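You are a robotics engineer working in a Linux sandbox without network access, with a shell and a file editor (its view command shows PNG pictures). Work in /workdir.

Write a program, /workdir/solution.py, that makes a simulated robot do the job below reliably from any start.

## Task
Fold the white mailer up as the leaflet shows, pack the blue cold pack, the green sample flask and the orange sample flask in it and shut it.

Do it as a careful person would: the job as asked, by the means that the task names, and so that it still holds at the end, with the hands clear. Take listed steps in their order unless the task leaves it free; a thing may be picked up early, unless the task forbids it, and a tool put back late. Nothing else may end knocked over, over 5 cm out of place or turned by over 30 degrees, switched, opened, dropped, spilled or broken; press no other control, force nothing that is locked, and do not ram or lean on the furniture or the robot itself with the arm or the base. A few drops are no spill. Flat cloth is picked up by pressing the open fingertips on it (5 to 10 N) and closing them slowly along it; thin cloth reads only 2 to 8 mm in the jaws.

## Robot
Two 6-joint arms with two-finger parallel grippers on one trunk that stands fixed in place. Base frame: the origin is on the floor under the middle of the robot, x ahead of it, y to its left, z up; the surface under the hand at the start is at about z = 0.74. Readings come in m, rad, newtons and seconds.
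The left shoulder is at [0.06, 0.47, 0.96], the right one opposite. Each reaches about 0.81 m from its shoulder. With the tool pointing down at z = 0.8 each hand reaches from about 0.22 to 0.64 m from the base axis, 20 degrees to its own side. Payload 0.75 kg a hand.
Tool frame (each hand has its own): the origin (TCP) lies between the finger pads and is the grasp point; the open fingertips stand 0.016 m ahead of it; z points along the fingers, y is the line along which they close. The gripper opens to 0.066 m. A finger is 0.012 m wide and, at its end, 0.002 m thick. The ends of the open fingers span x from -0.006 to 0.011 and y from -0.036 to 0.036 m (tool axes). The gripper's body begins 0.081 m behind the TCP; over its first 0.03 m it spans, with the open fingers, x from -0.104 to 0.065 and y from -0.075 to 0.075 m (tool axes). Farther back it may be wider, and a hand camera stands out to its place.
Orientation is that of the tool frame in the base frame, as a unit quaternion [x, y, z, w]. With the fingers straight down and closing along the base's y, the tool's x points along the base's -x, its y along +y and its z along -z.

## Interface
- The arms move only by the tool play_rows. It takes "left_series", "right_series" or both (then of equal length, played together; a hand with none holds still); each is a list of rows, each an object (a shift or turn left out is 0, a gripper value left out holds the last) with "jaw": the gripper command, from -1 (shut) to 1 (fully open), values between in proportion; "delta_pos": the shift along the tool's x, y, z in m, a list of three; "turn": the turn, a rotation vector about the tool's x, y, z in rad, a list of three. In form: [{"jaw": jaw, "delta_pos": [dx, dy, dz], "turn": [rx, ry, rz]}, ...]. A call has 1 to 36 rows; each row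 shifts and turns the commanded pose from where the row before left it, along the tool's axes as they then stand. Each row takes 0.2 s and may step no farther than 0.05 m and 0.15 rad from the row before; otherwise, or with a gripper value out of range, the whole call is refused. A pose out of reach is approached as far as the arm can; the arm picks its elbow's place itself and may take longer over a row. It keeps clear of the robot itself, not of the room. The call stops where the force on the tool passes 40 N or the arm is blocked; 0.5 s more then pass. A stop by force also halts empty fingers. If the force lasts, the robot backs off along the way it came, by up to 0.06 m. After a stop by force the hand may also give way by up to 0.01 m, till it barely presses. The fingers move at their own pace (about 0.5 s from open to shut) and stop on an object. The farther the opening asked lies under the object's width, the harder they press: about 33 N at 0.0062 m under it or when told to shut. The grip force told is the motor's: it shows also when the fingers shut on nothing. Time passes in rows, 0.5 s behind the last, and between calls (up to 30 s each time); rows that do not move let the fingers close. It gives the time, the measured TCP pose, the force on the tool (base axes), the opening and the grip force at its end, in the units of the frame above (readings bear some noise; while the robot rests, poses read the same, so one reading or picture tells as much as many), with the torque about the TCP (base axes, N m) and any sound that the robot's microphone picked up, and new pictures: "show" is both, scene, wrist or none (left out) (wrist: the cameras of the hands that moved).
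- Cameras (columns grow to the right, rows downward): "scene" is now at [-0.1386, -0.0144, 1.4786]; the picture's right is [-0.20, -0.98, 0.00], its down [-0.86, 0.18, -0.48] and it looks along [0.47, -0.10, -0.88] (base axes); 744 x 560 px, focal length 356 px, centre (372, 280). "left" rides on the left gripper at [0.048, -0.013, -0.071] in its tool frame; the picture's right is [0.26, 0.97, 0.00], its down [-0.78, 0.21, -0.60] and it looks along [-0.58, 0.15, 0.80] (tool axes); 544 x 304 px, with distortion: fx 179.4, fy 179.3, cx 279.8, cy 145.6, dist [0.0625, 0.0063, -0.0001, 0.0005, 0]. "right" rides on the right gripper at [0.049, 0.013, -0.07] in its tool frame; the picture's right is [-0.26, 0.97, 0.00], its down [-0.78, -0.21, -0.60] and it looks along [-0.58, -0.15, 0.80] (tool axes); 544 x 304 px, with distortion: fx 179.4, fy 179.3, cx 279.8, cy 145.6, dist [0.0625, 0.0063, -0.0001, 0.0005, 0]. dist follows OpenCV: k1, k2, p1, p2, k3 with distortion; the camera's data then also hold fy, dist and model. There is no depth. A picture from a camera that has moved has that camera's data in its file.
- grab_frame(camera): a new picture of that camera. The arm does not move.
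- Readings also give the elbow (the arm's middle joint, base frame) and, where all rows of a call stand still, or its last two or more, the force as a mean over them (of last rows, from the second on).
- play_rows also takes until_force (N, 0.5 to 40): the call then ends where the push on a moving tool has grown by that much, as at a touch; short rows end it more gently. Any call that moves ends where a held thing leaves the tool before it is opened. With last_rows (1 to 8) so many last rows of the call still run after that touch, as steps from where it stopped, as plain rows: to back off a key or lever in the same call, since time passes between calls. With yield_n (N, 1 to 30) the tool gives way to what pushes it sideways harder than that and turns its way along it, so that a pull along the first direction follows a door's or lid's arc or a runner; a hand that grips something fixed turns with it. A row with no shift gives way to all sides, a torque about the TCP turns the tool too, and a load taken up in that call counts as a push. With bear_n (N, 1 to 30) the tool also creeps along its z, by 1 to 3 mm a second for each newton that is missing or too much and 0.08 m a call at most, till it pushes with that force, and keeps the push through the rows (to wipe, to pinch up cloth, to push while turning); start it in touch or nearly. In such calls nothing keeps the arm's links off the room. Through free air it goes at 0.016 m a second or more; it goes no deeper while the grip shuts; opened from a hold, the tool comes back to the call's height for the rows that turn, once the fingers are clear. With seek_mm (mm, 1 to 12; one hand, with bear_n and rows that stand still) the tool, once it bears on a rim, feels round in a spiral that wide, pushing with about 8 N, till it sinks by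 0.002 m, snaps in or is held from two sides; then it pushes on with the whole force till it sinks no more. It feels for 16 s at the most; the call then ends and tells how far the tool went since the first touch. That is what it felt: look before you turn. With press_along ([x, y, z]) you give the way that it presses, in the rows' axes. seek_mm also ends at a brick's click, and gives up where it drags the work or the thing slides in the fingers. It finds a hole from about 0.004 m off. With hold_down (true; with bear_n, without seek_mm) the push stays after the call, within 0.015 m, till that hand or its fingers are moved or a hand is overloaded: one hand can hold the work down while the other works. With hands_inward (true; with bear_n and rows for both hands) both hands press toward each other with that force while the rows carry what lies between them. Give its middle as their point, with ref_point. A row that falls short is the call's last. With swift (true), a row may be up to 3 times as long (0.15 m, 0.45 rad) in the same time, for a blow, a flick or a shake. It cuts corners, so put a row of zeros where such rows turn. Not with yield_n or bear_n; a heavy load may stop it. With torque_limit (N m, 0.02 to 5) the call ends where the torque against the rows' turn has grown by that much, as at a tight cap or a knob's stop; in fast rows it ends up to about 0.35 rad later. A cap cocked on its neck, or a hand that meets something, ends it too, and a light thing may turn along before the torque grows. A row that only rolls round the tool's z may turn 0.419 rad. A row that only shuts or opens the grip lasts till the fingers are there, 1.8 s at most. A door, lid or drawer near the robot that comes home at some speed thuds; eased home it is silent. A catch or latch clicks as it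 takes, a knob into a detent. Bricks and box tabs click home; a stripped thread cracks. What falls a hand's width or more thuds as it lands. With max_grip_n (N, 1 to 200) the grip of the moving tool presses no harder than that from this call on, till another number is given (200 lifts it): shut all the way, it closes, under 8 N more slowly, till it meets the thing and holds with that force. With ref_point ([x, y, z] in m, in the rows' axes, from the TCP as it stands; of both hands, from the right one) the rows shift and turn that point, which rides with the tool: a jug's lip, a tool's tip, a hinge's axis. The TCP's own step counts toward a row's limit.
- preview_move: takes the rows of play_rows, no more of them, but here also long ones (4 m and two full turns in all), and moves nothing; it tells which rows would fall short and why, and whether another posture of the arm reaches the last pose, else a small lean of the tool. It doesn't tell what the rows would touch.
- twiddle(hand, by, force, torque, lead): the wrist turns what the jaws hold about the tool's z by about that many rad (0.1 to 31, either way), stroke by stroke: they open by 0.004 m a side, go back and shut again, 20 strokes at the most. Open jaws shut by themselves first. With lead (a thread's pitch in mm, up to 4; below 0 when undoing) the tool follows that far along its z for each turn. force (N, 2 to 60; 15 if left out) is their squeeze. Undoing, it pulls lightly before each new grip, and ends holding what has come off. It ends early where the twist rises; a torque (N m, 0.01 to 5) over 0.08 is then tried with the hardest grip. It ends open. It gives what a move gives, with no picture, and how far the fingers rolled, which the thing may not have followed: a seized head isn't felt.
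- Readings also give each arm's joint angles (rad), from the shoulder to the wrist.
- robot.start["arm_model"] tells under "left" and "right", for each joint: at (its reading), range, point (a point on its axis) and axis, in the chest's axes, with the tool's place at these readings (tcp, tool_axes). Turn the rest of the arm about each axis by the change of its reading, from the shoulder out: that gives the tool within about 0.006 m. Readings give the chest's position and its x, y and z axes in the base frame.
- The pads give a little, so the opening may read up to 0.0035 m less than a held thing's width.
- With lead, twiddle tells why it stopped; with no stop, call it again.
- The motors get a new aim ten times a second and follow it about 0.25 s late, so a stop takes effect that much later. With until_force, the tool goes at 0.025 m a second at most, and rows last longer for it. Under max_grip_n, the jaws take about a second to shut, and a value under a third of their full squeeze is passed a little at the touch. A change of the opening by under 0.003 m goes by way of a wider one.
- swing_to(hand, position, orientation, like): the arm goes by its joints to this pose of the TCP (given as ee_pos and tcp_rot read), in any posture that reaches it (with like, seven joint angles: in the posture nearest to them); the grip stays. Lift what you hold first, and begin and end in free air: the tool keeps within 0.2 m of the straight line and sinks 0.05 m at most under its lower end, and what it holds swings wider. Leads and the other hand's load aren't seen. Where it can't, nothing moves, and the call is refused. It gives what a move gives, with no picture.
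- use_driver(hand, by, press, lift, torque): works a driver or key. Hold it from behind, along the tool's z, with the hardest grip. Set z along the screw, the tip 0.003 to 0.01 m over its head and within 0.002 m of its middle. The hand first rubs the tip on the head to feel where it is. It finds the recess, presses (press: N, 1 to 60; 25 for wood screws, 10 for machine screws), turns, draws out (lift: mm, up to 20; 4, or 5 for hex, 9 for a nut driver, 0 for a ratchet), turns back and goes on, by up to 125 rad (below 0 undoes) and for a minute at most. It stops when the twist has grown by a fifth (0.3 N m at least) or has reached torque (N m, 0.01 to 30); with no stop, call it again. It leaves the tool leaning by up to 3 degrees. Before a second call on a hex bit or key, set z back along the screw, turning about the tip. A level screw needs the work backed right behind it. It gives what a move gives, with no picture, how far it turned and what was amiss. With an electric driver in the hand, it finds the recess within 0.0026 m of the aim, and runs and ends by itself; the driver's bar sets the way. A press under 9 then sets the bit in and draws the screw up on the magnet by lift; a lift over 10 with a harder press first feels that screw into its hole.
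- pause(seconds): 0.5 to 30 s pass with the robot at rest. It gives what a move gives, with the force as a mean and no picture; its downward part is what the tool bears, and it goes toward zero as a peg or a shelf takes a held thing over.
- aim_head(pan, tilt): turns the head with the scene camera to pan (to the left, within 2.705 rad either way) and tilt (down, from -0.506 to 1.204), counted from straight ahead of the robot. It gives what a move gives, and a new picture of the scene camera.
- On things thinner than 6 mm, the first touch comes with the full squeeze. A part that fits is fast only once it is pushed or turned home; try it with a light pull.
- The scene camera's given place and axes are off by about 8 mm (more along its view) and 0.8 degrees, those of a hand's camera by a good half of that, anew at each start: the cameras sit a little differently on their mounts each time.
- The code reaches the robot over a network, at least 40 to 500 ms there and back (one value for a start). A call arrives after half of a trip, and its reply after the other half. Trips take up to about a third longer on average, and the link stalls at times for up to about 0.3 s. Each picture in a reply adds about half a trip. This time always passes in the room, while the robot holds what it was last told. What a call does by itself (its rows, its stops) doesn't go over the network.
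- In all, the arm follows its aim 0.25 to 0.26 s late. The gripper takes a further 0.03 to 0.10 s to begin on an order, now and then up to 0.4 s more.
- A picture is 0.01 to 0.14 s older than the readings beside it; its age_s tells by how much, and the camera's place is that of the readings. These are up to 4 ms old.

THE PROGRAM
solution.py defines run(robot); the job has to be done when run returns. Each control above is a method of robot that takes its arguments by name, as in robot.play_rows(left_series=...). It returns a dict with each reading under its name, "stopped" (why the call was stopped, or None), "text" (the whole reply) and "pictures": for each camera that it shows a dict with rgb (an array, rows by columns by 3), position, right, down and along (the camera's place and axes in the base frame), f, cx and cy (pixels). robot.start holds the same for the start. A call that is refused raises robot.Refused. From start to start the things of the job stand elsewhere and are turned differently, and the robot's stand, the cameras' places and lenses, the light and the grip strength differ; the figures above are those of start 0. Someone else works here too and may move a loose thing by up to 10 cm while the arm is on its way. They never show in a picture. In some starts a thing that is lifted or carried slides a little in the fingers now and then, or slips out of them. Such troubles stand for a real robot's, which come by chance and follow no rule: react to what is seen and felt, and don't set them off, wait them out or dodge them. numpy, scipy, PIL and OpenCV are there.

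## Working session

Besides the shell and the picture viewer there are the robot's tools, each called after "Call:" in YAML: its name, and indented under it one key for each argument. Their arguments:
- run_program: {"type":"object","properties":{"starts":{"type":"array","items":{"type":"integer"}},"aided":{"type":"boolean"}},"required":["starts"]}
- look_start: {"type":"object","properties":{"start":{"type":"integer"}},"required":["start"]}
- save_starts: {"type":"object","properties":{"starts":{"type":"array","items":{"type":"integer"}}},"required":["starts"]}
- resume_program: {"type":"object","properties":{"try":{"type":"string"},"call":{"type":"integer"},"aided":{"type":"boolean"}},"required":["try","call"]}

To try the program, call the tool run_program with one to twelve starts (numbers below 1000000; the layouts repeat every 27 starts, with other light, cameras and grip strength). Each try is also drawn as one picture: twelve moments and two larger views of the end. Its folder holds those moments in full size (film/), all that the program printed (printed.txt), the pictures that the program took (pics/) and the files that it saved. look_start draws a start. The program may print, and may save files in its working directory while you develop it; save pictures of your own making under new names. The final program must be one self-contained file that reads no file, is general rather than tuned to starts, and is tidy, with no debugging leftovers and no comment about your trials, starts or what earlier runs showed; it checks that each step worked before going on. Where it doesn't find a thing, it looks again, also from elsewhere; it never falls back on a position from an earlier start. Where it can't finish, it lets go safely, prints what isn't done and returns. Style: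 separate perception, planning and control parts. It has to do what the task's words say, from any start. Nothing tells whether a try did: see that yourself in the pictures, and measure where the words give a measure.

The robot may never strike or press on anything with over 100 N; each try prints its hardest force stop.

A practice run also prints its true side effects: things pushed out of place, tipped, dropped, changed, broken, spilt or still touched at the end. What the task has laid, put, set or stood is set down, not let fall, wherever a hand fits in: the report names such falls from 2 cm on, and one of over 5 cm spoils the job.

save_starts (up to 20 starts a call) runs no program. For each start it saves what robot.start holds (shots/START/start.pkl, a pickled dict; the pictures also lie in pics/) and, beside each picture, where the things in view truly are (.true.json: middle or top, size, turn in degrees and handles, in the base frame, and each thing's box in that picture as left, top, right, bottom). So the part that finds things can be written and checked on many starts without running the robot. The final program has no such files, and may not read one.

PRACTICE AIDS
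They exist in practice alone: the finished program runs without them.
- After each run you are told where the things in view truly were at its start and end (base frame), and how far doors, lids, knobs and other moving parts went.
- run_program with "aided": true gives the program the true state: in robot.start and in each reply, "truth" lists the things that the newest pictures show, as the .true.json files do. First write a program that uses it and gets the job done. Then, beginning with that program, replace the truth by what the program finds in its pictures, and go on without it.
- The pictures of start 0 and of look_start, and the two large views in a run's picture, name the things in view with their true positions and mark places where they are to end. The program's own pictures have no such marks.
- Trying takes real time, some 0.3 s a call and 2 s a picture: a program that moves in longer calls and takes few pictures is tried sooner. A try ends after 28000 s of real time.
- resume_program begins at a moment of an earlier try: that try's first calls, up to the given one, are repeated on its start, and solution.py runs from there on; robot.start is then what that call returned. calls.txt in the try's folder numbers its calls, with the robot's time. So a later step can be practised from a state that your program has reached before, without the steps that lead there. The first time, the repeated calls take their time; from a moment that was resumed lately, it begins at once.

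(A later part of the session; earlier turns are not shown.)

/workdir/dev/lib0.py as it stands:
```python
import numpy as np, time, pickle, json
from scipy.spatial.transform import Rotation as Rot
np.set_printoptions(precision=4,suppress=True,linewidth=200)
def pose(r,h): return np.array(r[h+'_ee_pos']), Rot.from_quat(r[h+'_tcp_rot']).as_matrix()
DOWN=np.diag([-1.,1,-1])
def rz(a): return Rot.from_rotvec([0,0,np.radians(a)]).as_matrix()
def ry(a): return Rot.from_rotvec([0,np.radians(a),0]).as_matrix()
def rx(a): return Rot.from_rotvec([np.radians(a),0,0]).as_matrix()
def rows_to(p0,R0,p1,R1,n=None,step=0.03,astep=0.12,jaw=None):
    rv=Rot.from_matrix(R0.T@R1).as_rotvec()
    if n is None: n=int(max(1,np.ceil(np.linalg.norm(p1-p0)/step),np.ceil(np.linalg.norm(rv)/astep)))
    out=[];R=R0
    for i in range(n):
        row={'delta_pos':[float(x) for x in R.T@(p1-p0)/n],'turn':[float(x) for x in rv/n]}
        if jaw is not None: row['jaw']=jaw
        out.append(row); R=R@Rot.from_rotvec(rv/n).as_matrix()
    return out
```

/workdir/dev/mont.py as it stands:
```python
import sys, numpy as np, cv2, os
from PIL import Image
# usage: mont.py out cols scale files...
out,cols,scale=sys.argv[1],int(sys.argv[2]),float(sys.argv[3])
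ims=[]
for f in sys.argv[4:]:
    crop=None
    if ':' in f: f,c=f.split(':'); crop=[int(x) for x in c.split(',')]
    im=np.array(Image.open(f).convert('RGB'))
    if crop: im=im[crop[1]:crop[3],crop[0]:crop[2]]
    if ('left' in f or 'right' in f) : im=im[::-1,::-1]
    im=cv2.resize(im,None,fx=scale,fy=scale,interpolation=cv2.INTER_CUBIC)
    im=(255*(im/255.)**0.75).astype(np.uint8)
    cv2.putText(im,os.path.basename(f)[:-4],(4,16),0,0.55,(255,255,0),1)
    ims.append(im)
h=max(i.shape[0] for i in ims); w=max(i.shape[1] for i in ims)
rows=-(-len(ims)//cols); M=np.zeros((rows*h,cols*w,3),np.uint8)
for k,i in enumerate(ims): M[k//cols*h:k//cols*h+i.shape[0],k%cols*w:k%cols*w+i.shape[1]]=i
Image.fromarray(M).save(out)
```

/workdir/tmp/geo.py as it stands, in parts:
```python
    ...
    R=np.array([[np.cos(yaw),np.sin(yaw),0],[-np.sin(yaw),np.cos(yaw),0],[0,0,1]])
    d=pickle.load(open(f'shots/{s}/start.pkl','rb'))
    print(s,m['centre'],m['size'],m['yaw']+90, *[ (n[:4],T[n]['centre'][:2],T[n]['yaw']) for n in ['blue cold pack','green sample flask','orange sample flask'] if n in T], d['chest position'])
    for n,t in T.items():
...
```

View /workdir/tmp/a.png

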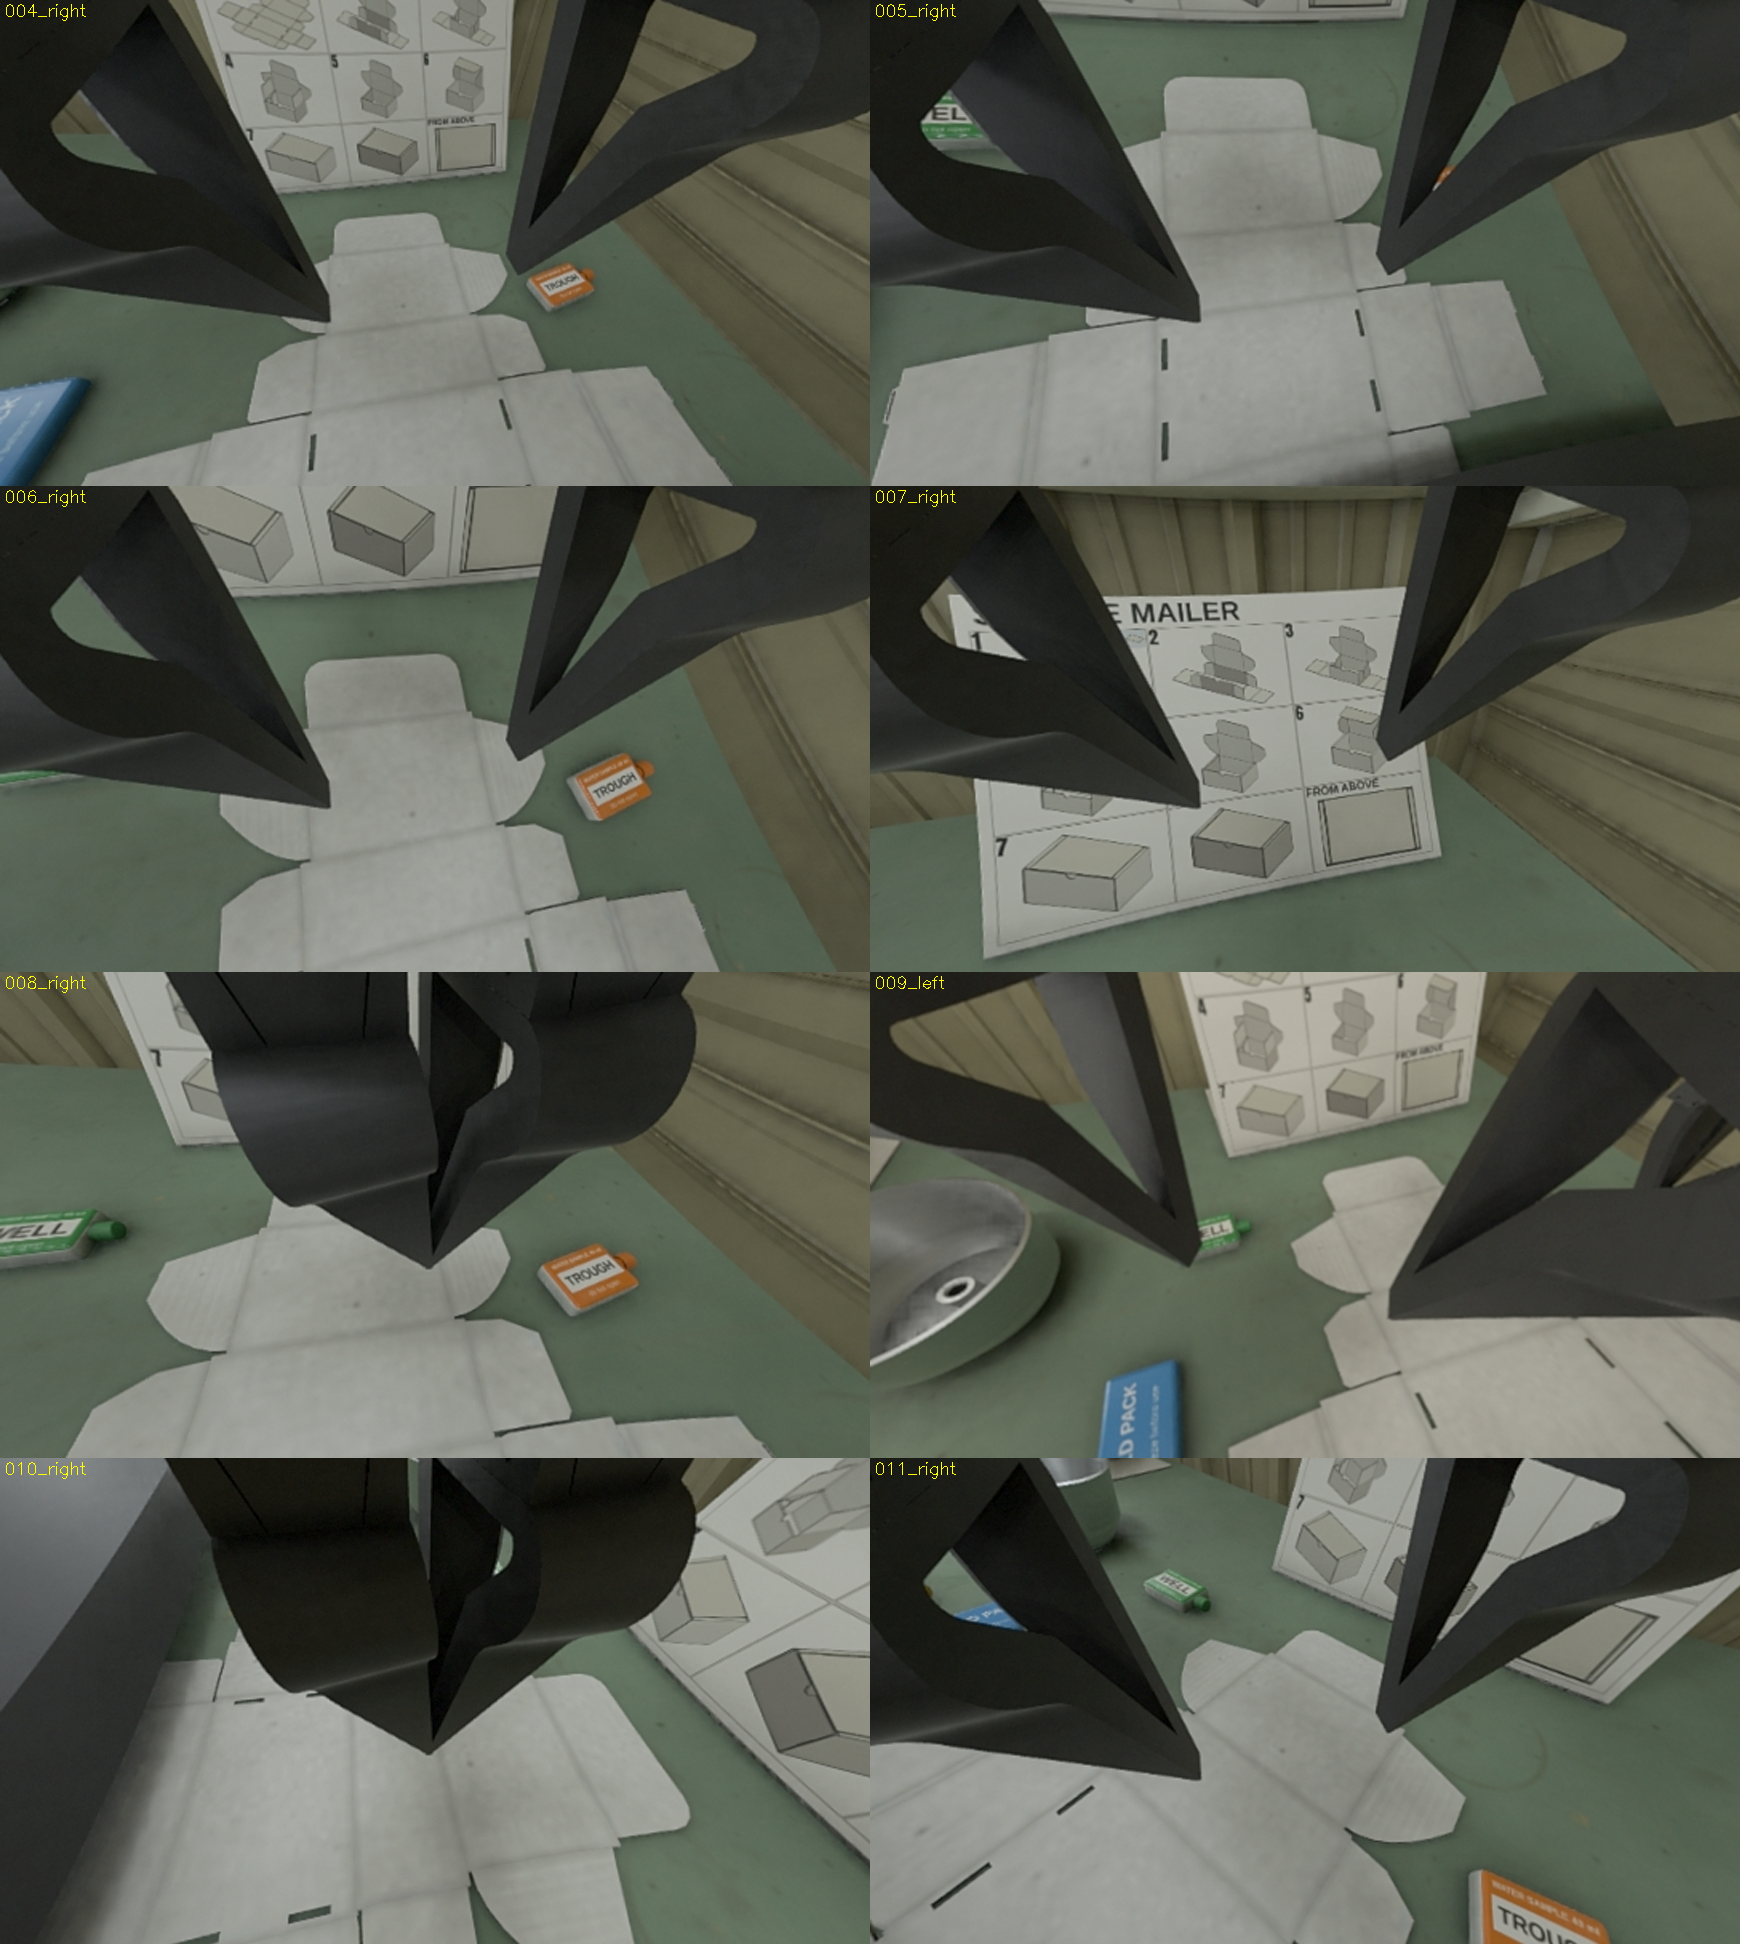

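View /workdir/tmp/b.png

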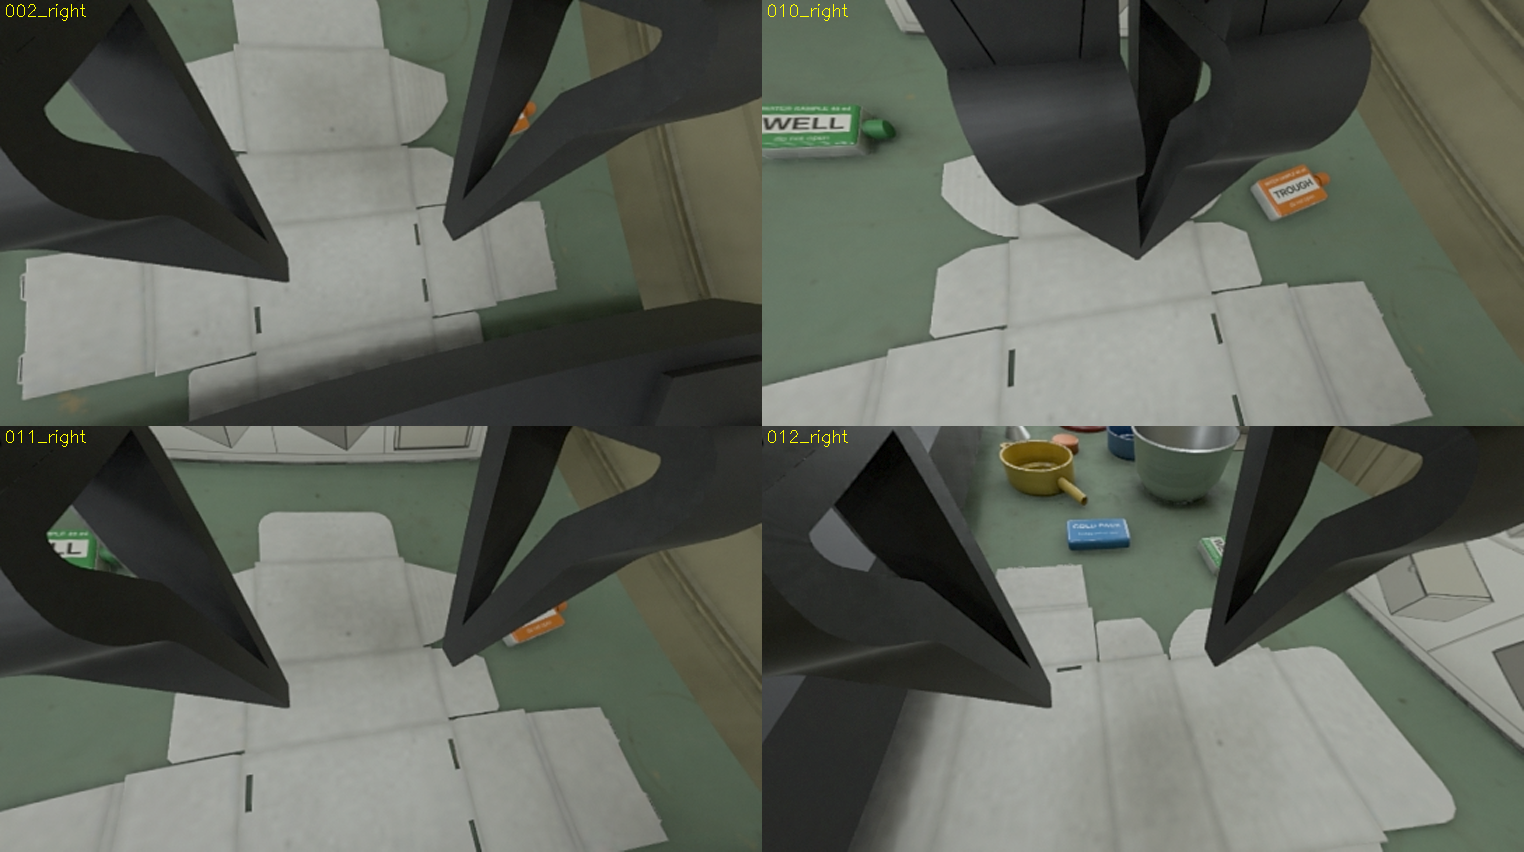

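```bash
cd /workdir; P=runs/005_start6/pics; ls $P | grep png | tr '\n' ' '; rm tmp/a.png; python3 dev/mont.py tmp/a.png 3 0.8 $(ls $P/*scene.png | tail -8 | sed -n '1,4p;7,8p')
```

```text
000_left.png 000_right.png 000_scene.png 002_right.png 004_right.png 005_right.png 006_right.png 007_right.png 009_right.png 010_right.png 011_right.png 012_right.png 014_right.png 015_right.png 016_right.png 022_scene.png 023_scene.png 024_scene.png 025_scene.png 026_scene.png 027_scene.png 028_scene.png 029_scene.png 030_scene.png 
```

View /workdir/tmp/a.png

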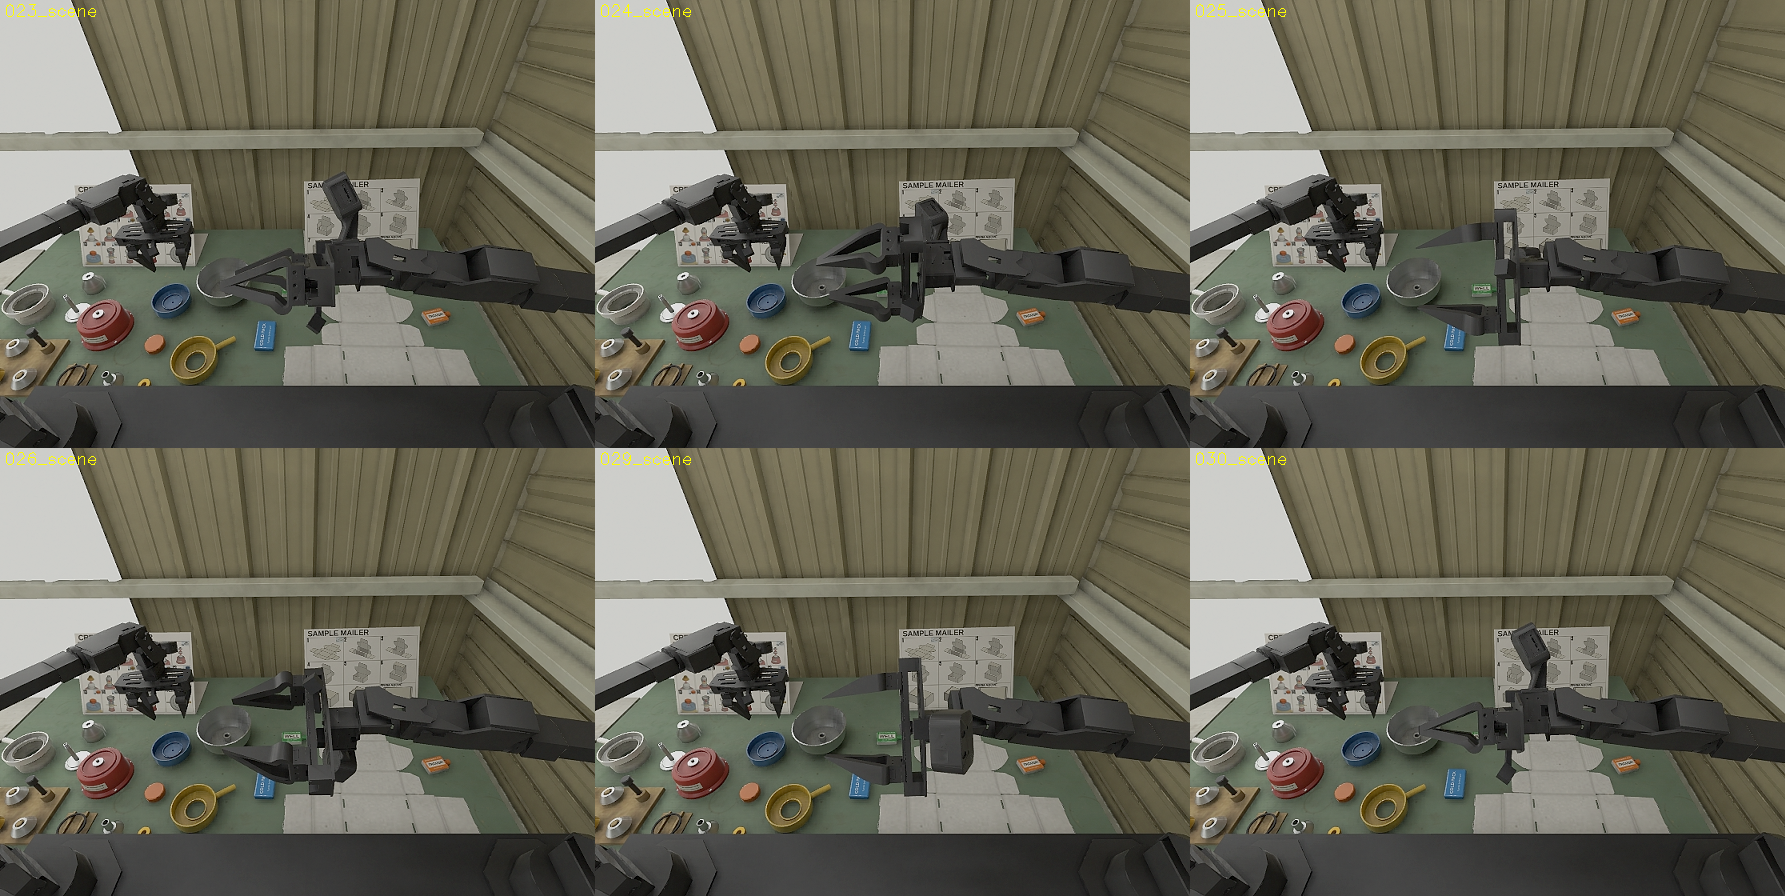

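```bash
cd /workdir; cat > tmp/rect.py <<'E'
import pickle,sys; sys.path.insert(0,'dev')
from lib0 import *
import cv2
from PIL import Image
log=pickle.load(open('runs/005_start6/log.pkl','rb'))
def rect(r,ax):
    pic=r['pictures']['scene']; p,R=pose(r,'right')
    S=4; zz,aa=np.meshgrid(np.arange(-0.22,0.04,0.001/S),np.arange(-0.125,0.095,0.001/S))
    P=np.zeros(zz.shape+(3,)); P[...,2]=zz; P[...,ax]=aa
    W=P@R.T+p-pic['position']
    u=pic['cx']+pic['f']*(W@pic['right'])/(W@pic['along']); v=pic['cy']+pic['f']*(W@pic['down'])/(W@pic['along'])
    im=cv2.remap(pic['rgb'],u.astype('f4'),v.astype('f4'),cv2.INTER_CUBIC)
    im=(255*(im/255.)**0.6).astype(np.uint8)
    for z in range(-220,41,20):
        x=(z+220)*S; cv2.line(im,(x,0),(x,im.shape[0]),(0,255,255),1); cv2.putText(im,str(z),(x+2,12),0,.45,(255,0,0),1)
    for a in range(-120,91,20):
        y=(a+125)*S; cv2.line(im,(0,y),(im.shape[1],y),(0,255,255),1); cv2.putText(im,str(a),(2,y-2),0,.45,(255,0,0),1)
    print(R.T@(pic['position']-p))
    return im
Image.fromarray(np.hstack([rect(log[24],0),rect(log[19],1)])).save('tmp/a.png')
E
python3 tmp/rect.py
```

```text
[ 0.0135  0.3327 -0.0658]
[ 0.3318  0.0117 -0.0637]
```

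View /workdir/tmp/a.png

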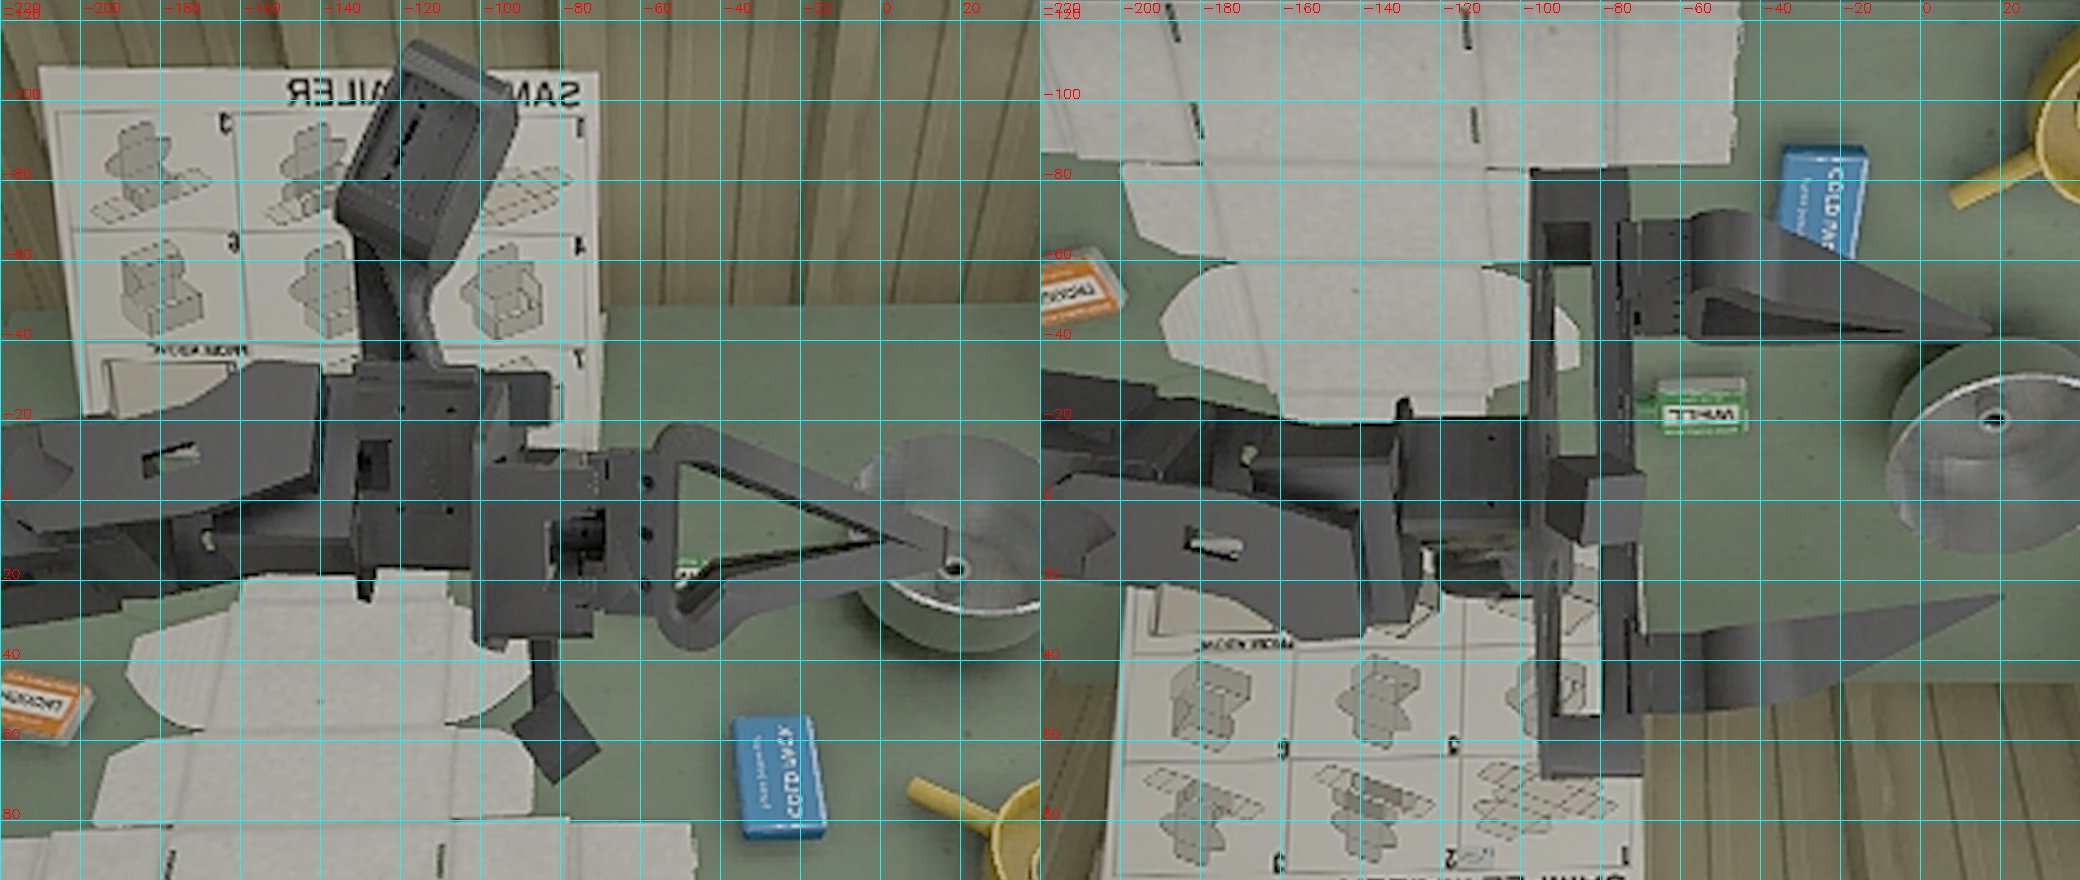

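```bash
cd /workdir
cat > tmp/outline.py <<'E'
import pickle,sys,json; sys.path.insert(0,'dev')
from lib0 import *
import cv2
from PIL import Image
S=2000
uu,vv=np.meshgrid(np.arange(0.335,-0.15,-1/S),np.arange(0.27,-0.27,-1/S),indexing='ij')
def rect(pic,c,yaw):
    P=np.stack([uu,vv,0*uu],-1)@rz(yaw).T+[c[0],c[1],0.7428]
    W=P-pic['position']; x=(W@pic['right'])/(W@pic['along']); y=(W@pic['down'])/(W@pic['along'])
    u=pic['cx']+pic['f']*x; v=pic['cy']+pic['f']*y
    return cv2.remap(pic['rgb'],u.astype('f4')-.5,v.astype('f4')-.5,cv2.INTER_CUBIC)
ims=[]
for s in range(27):
    d=pickle.load(open(f'shots/{s}/start.pkl','rb'))
    m=json.load(open(f'shots/{s}/pics/000_scene.true.json'))['things'][0]
    ims.append(rect(d['pictures']['scene'],m['centre'],m['yaw']+90))
def g(im):
    a=im.min(2).astype('f4'); w=np.percentile(a[300:600,400:680],70); return np.clip(a/w,0.5,1.1)
ref=np.median([g(i) for i in ims],0).astype('f4')
for it in range(2):
    out=[];Ws=[]
    for im in ims:
        a=g(im); mask=(cv2.erode((im.max(2)>75).astype('u1'),np.ones((25,25)))); mask[:,:10]=0
        W=np.eye(2,3,dtype='f4')
        try: cc,W=cv2.findTransformECC(cv2.GaussianBlur(ref,(0,0),4),cv2.GaussianBlur(a,(0,0),4),W,cv2.MOTION_AFFINE,(3,40,1e-5),mask,1)
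        except Exception: continue
        w=lambda x: cv2.warpAffine(x,W,a.shape[::-1],flags=cv2.INTER_LINEAR|cv2.WARP_INVERSE_MAP)
        b=w(a); b[w(mask)==0]=np.nan; out.append(b); Ws.append(W)
    ref=np.nan_to_num(np.nanmedian(out,0),nan=.5).astype('f4')
    Wm=np.median(Ws,0).astype('f4'); ref=cv2.warpAffine(ref,Wm,ref.shape[::-1])
np.save('tmp/ref.npy',ref)
im=cv2.cvtColor((np.clip((ref-.45)/.65,0,1)*255).astype('u1'),cv2.COLOR_GRAY2RGB)
im=cv2.resize(im[:,:620],None,fx=1.6,fy=1.6); k=S*1.6
for u in range(-140,331,20):
    y=int((0.335-u/1000)*k); cv2.line(im,(0,y),(im.shape[1],y),(0,200,255),1); cv2.putText(im,str(u),(2,y-2),0,.45,(255,0,0),1)
for v in range(-20,261,20):
    x=int((0.27-v/1000)*k); cv2.line(im,(x,0),(x,im.shape[0]),(0,200,255),1); cv2.putText(im,str(v),(x+2,12),0,.45,(255,0,0),1)
Image.fromarray(im[:1400]).save('tmp/a.png')
E
python3 tmp/outline.py 2>/dev/null
```

```text
(no output)
```

View /workdir/tmp/a.png

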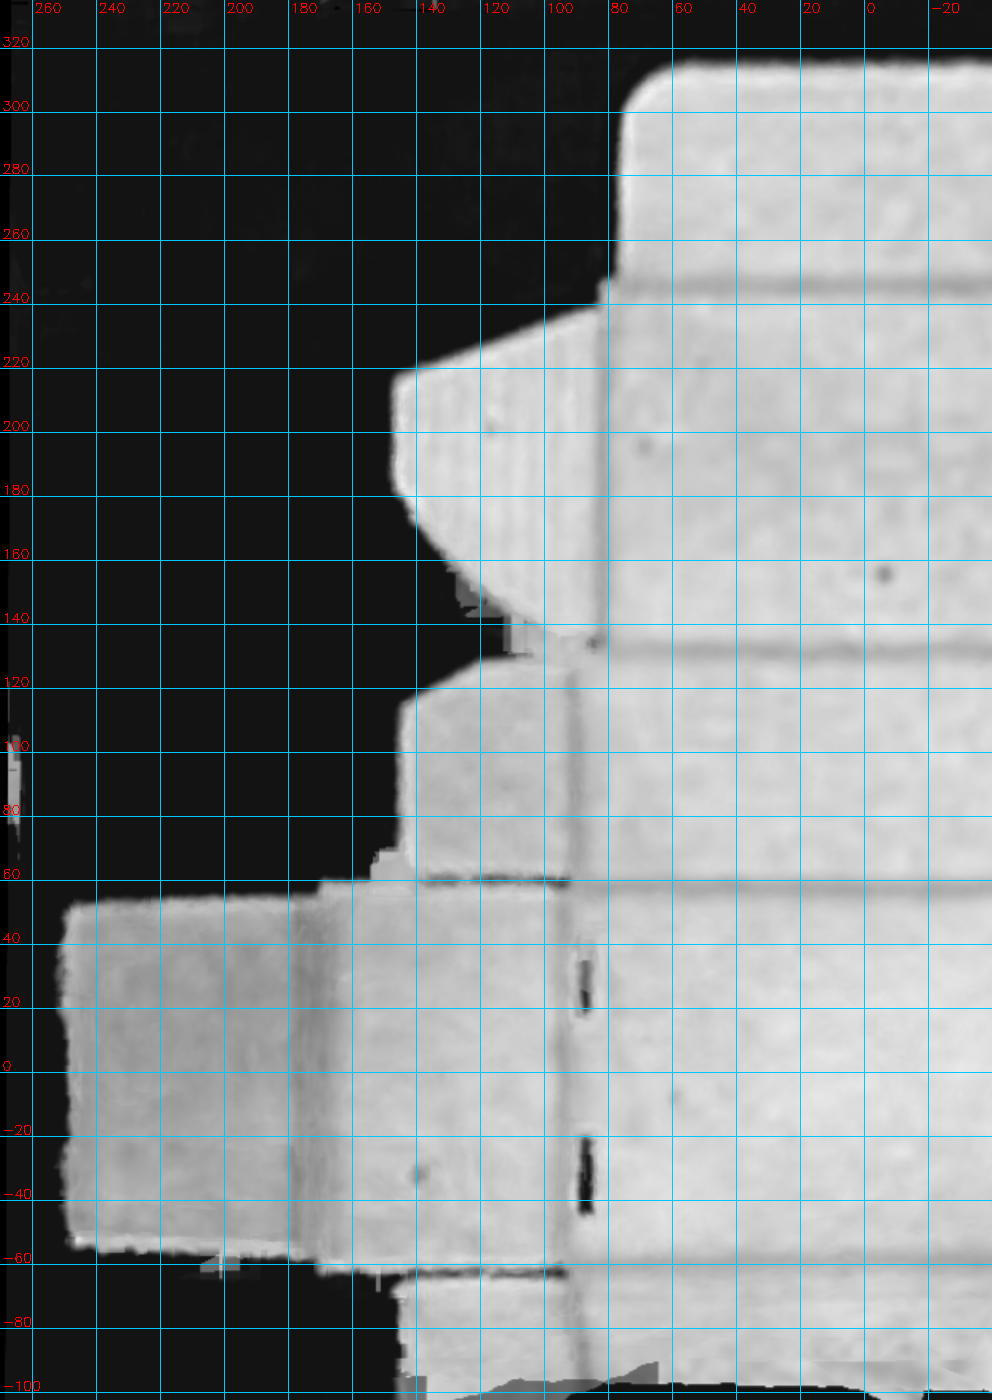

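```bash
cd /workdir; cat > dev/flatfit.py <<'E'
import numpy as np, cv2
from scipy.spatial.transform import Rotation as Rot
from scipy import ndimage
HALF=[(316.5,0),(316.5,58),(314,68),(308,74),(299,76.5),(249,77.5),(249,82),(241,82),(220,146.5),(185,146.5),(172,141),(160,132),(150,121),(143,110),(138,97),(136,82),None,
      (131,90),(131,121),(117,144.5),(66,144.5),None,(60,150),(60,168),(56.5,170),(56,175),(53,248.5),(-53,248.5),(-56,175),(-56.5,170),(-60,168),(-60,150),None,(-66,144.5),(-117,144.5),(-131,121),(-131,90),(-134,90),(-134,15)]
def outline(step=4):
    P=[];N=[]
    for a,b in zip(HALF,HALF[1:]):
        if a is None or b is None: continue
        a=np.array(a,float);b=np.array(b,float);L=np.linalg.norm(b-a)
        if L<6: continue
        n=int(max(1,L//step)); d=(b-a)/L
        for t in (np.arange(n)+.5)/n:
            for s in (1,-1):
                q=a+t*(b-a); P.append([q[0],s*q[1],0]); N.append([d[1],-s*d[0],0])
    return np.array(P)/1000,np.array(N)
def campose(pic): return np.array(pic['position']),np.stack([pic['right'],pic['down'],pic['along']],1)
def proj(pic,C):
    x=C[...,0]/C[...,2];y=C[...,1]/C[...,2]
    k=pic.get('dist',np.zeros(5)); r2=x*x+y*y; g=1+k[0]*r2+k[1]*r2*r2
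    xd=x*g+2*k[2]*x*y+k[3]*(r2+2*x*x); yd=y*g+k[2]*(r2+2*y*y)+2*k[3]*x*y
    return np.stack([pic['cx']+pic['f']*xd-.5,pic['cy']+pic.get('fy',pic['f'])*yd-.5],-1)
def fit(pic,c,R,PW,NW,ranges=(25,25,16,16,10,6,4,3,3),sp=0.008,sr=0.05):
    rgb=pic['rgb'].astype('f4'); B=cv2.GaussianBlur(rgb.min(2),(0,0),.7); V=rgb.max(2)
    x=np.zeros(6)
    def pr(x,P): 
        RR=Rot.from_rotvec(x[3:]).as_matrix()@R
        C=(P-c-x[:3])@RR; C[:,2]=np.maximum(C[:,2],1e-3); return proj(pic,C)
    for rg in ranges:
        q=pr(x,PW); n=pr(x,PW+0.001*NW)-q; t=pr(x,PW+0.001*np.cross(NW,[0,0,1]))-q
        t/=np.linalg.norm(t,axis=1,keepdims=True); m=np.stack([t[:,1],-t[:,0]],1); n=m*np.sign((m*n).sum(1))[:,None]
        s=np.arange(-rg-3,rg+3.1,.5); S=q[:,None]+s[None,:,None]*n[:,None]
        b=ndimage.map_coordinates(B,[S[...,1],S[...,0]],order=1,cval=np.nan)
        v=ndimage.map_coordinates(V,[S[...,1],S[...,0]],order=1,cval=np.nan)
        g=(b[:,4:-8]-b[:,8:-4])*(b[:,:-12]>np.percentile(B,97)*0.55)*(v[:,12:]>np.percentile(B,97)*0.36)
        g=np.nan_to_num(g); ss=s[6:-6]
        k=np.argmax(g*np.exp(-.5*(ss/rg)**2),1); k=np.clip(k,1,len(ss)-2); i=np.arange(len(k))
        ok=g[i,k]>20; den=g[i,k-1]-2*g[i,k]+g[i,k+1]
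        d=ss[k]+np.clip(.25*(g[i,k-1]-g[i,k+1])/np.where(den<0,den,-1e9),-.5,.5)
        tgt=q+d[:,None]*n
        for _ in range(3):
            q0=pr(x,PW); e=((tgt-q0)*n).sum(1)
            J=np.stack([((pr(x+1e-5*np.eye(6)[j],PW)-q0)*n).sum(1)/1e-5 for j in range(6)],1)
            sc=max(.5,rg/5); w=ok/(1+(e/sc)**2)/sc**2/4
            Pm=np.diag([1/sp**2]*3+[1/sr**2]*3)
            x+=np.linalg.solve(J.T@(w[:,None]*J)+Pm,J.T@(w*e)-Pm@x)
    return x,(ok&(abs(e)<1)).sum(),np.median(abs(e[ok])),pr(x,PW)
E
cat > tmp/t1.py <<'E'
import pickle,sys,json; sys.path.insert(0,'dev')
from lib0 import *
from flatfit import *
from PIL import Image
P,N=outline()
log=pickle.load(open('runs/005_start6/log.pkl','rb'))
def one(r,h,c,yaw):
    pic=r['pictures'][h]; PW=P@rz(yaw).T+[c[0],c[1],0.7428]; NW=N@rz(yaw).T
    cp,R=campose(pic); x,n,e,q=fit(pic,cp,R,PW,NW)
    if h=='scene': print(h,n,round(e,2),x[:3]*1000,np.degrees(x[3:])); return
    p,T=pose(r,h); dR=Rot.from_rotvec(x[3:]).as_matrix()
    print(h,p,n,round(e,2),'tcp err mm',(cp+x[:3]+dR@(p-cp)-p)*1000,'rot',np.degrees(x[3:]),'rot tool',np.degrees(T.T@x[3:]))
    im=cv2.resize(pic['rgb'],None,fx=1.5,fy=1.5)
    for a in q: 
        if abs(a).max()<2000: cv2.circle(im,tuple(((a+.5)*1.5).astype(int)),1,(255,0,0),-1)
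    return im[::-1,::-1]
np.set_printoptions(precision=2)
ims=[one(r,'right',[.263,-.204],-1) for r in log if 'right' in r['pictures']]
Image.fromarray(np.vstack([np.hstack([ims[0],ims[1]]),np.hstack([ims[-3],ims[-1]])])).save('tmp/a.png')
E
python3 tmp/t1.py
```

```text
right [ 0.3  -0.2   0.93] 186 0.32 tcp err mm [-1.61 -2.36 -0.46] rot [-1.67 -1.81  4.19] rot tool [ 3.75 -1.83 -2.5 ]
right [ 0.27 -0.2   0.86] 189 0.2 tcp err mm [-2.43 -1.64  0.09] rot [-1.67 -1.95  5.35] rot tool [ 2.58 -1.99 -4.96]
right [ 0.35 -0.2   0.9 ] 194 0.18 tcp err mm [-2.87 -1.51 -0.33] rot [-2.1  -1.86  4.5 ] rot tool [ 3.5  -1.91 -3.49]
right [ 0.35 -0.2   0.9 ] 178 0.19 tcp err mm [-2.97 -1.35 -0.11] rot [-2.07 -1.88  4.51] rot tool [ 3.47 -1.92 -3.52]
right [ 0.35 -0.2   0.9 ] 157 0.21 tcp err mm [-2.84 -1.27 -0.15] rot [-2.09 -1.87  4.5 ] rot tool [ 3.49 -1.91 -3.51]
right [ 0.35 -0.2   0.9 ] 141 0.24 tcp err mm [-2.89 -1.22 -0.01] rot [-2.13 -1.85  4.5 ] rot tool [ 3.52 -1.88 -3.5 ]
right [ 0.35 -0.2   0.9 ] 143 0.37 tcp err mm [-2.43 -2.74  0.42] rot [-1.82 -1.68  4.48] rot tool [ 3.22 -1.72 -3.59]
right [ 0.35 -0.2   0.9 ] 191 0.15 tcp err mm [-3.35 -1.24 -0.19] rot [-2.16 -1.91  4.49] rot tool [ 3.55 -1.95 -3.48]
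right [ 0.33 -0.2   0.9 ] 154 0.23 tcp err mm [ 1.27 -4.15  0.47] rot [-2.44 -2.18  4.84] rot tool [ 2.28  2.41 -4.81]
right [ 0.26 -0.2   0.88] 177 0.27 tcp err mm [ 4.46 -3.52  4.14] rot [-1.51 -1.78  5.07] rot tool [ 3.4   1.46 -4.18]
right [ 0.26 -0.12  0.88] 153 0.14 tcp err mm [ 2.14 -3.05  3.03] rot [-1.44 -2.33  4.51] rot tool [ 3.77  1.41 -3.42]
right [ 0.26 -0.3   0.88] 169 0.21 tcp err mm [ 5.62 -3.83  4.27] rot [-1.84 -1.51  5.31] rot tool [ 3.27  1.8  -4.46]
```

View /workdir/tmp/a.png

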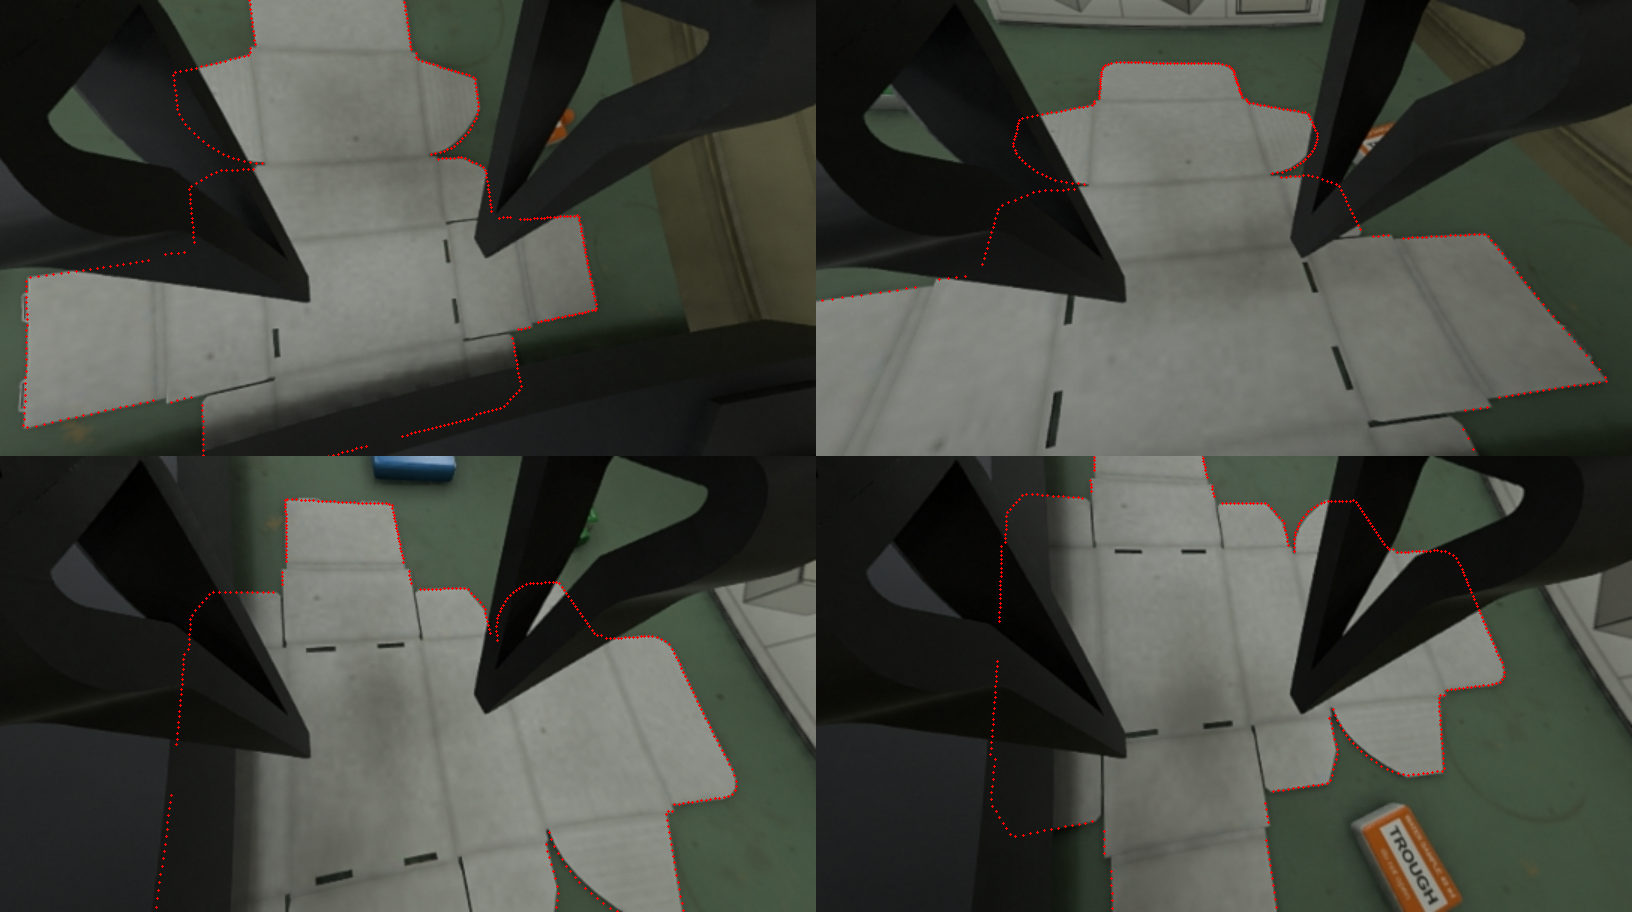

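```bash
cd /workdir; cat > dev/exp_lib.py <<'E'
SHORT={'front wall':'F','back wall':'B','left front ear':'LFe','right front ear':'RFe','left back ear':'LBe','right back ear':'RBe','left outer wall':'Lo','left wall top':'Lt','left inner wall':'Li','right outer wall':'Ro','right wall top':'Rt','right inner wall':'Ri','lid':'lid','left lid wing':'Lw','right lid wing':'Rw','tuck flap':'flap'}
def tstr(r):
    T={t['name']:t for t in r.get('truth',[])}; s=''
    if 'white mailer' in T: m=T['white mailer']; s=f"base {m['centre']} yaw {m['yaw']+90:.0f} tilt {m['tilt']} |"
    for k,v in SHORT.items():
        t=T.get('white mailer '+k)
        if t and abs(t['now'])>=0.5: s+=f" {v}={t['now']:.0f}"
    return s
class Rig:
    def __init__(s,robot):
        s.robot=robot; s.r=robot.start; s.cmd={h:pose(s.r,h) for h in ['left','right']}
        s.dR={h:np.eye(3) for h in s.cmd}; s.dp={h:np.zeros(3) for h in s.cmd}; s.log=[]; s.n=0
    def true(s,h):
        p,R=pose(s.r,h); return p+s.dp[h],s.dR[h]@R
    def go(s,left=None,right=None,show=None,step=0.03,astep=0.12,tag='',sync=False,**kw):
        rows={}
        for h,way in (('left',left),('right',right)):
            if way is None: continue
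            if isinstance(way,tuple): way=[way]
            rows[h]=[]
            for w in way:
                p,R=np.array(w[0])-s.dp[h],s.dR[h].T@w[1]
                rows[h]+=rows_to(*s.cmd[h],p,R,step=step,astep=astep,jaw=w[2] if len(w)>2 else None); s.cmd[h]=(p,R)
        n=max(map(len,rows.values()))
        for h in rows: rows[h]+=[{}]*(n-len(rows[h]))
        for i in range(0,n,36):
            k=dict(kw)
            if show and i+36>=n: k['show']=show
            s.r=r=s.robot.play_rows(**{h+'_series':rows[h][i:i+36] for h in rows},**k); s.n+=1; s.log.append(r)
            if r['stopped']: break
        out=f"#{s.n} {tag}"
        for h in rows:
            q,Q=pose(r,h); e=q-s.cmd[h][0]; a=np.degrees(Rot.from_matrix(Q@s.cmd[h][1].T).as_rotvec())
            out+=f" {h[0]} {np.round(q+s.dp[h],4)} err {np.round(e*1000,1)} {np.round(a,1)} F {r[h+'_ft_force']} w {r[h+'_grip_width']}"
            if sync or r['stopped'] or np.linalg.norm(e)>0.025 or np.linalg.norm(a)>8: s.cmd[h]=(q,Q); out+=' SYNC'
        print(out, r['stopped'] or '', tstr(r) if show else '', *[l for l in r['text'].split('\n') if any(w in l for w in ('sound','short','click','heard'))])
        return r
    def calib(s,h,c,yaw):
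        P,N=outline(); pic=s.r['pictures'][h]; PW=P@rz(yaw).T+[c[0],c[1],0.7428]; NW=N@rz(yaw).T
        cp,R=campose(pic); x,n,e,q=fit(pic,cp,R,PW,NW)
        p,T=pose(s.r,h); dR=Rot.from_rotvec(x[3:]).as_matrix()
        s.dR[h]=dR; s.dp[h]=cp+x[:3]+dR@(p-cp)-p
        print('calib',h,n,round(e,2),s.dp[h]*1000,np.degrees(x[3:]))
def at(tip,R,off=(0,0,0.016)): return np.array(tip)-R@np.array(off)
E
cat > dev/mk.sh <<'E'
cat dev/lib0.py dev/flatfit.py dev/exp_lib.py - > solution.py
E
sh dev/mk.sh <<'E'
def run(robot):
    g=Rig(robot); c=np.array([.263,-.204,.74]); M=rz(-1)
    W=lambda u,v,z=0: c+M@np.array([u,v,z])
    g.go(left=([0.33,0.1,0.95],rz(-50)@DOWN),right=([0.33,-0.3,0.9],ry(20)@DOWN),show='both')
    g.calib('right',c,-1); g.calib('left',c,-1)
    R=M@rx(25)@DOWN   # fingers lean, pointing towards +y
    off=(0.002,-0.035,0.016)
    tip=lambda v,z,j=1: (at(W(0,v,z),R,off),R,j)
    g.go(right=tip(-0.262,0.05)); g.go(right=tip(-0.262,0.012),show='wrist')
    for z in [0.006,0.002,-0.002,-0.006,-0.01,-0.006,-0.003]: g.go(right=[tip(-0.262,z)]*3,tag=f'z{z}')
    g.go(right=tip(-0.24,-0.003),step=0.004,show='both',tag='push')
    g.go(right=tip(-0.225,0.02),step=0.004,show='both',tag='lift')
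    g.go(right=tip(-0.205,0.04),step=0.004,show='both',tag='lift')
    g.go(right=tip(-0.17,0.05),step=0.004,show='both',tag='lift')
    g.go(right=tip(-0.3,0.07),step=0.01,show='both',tag='back')
E
```

```text
(no output)
```

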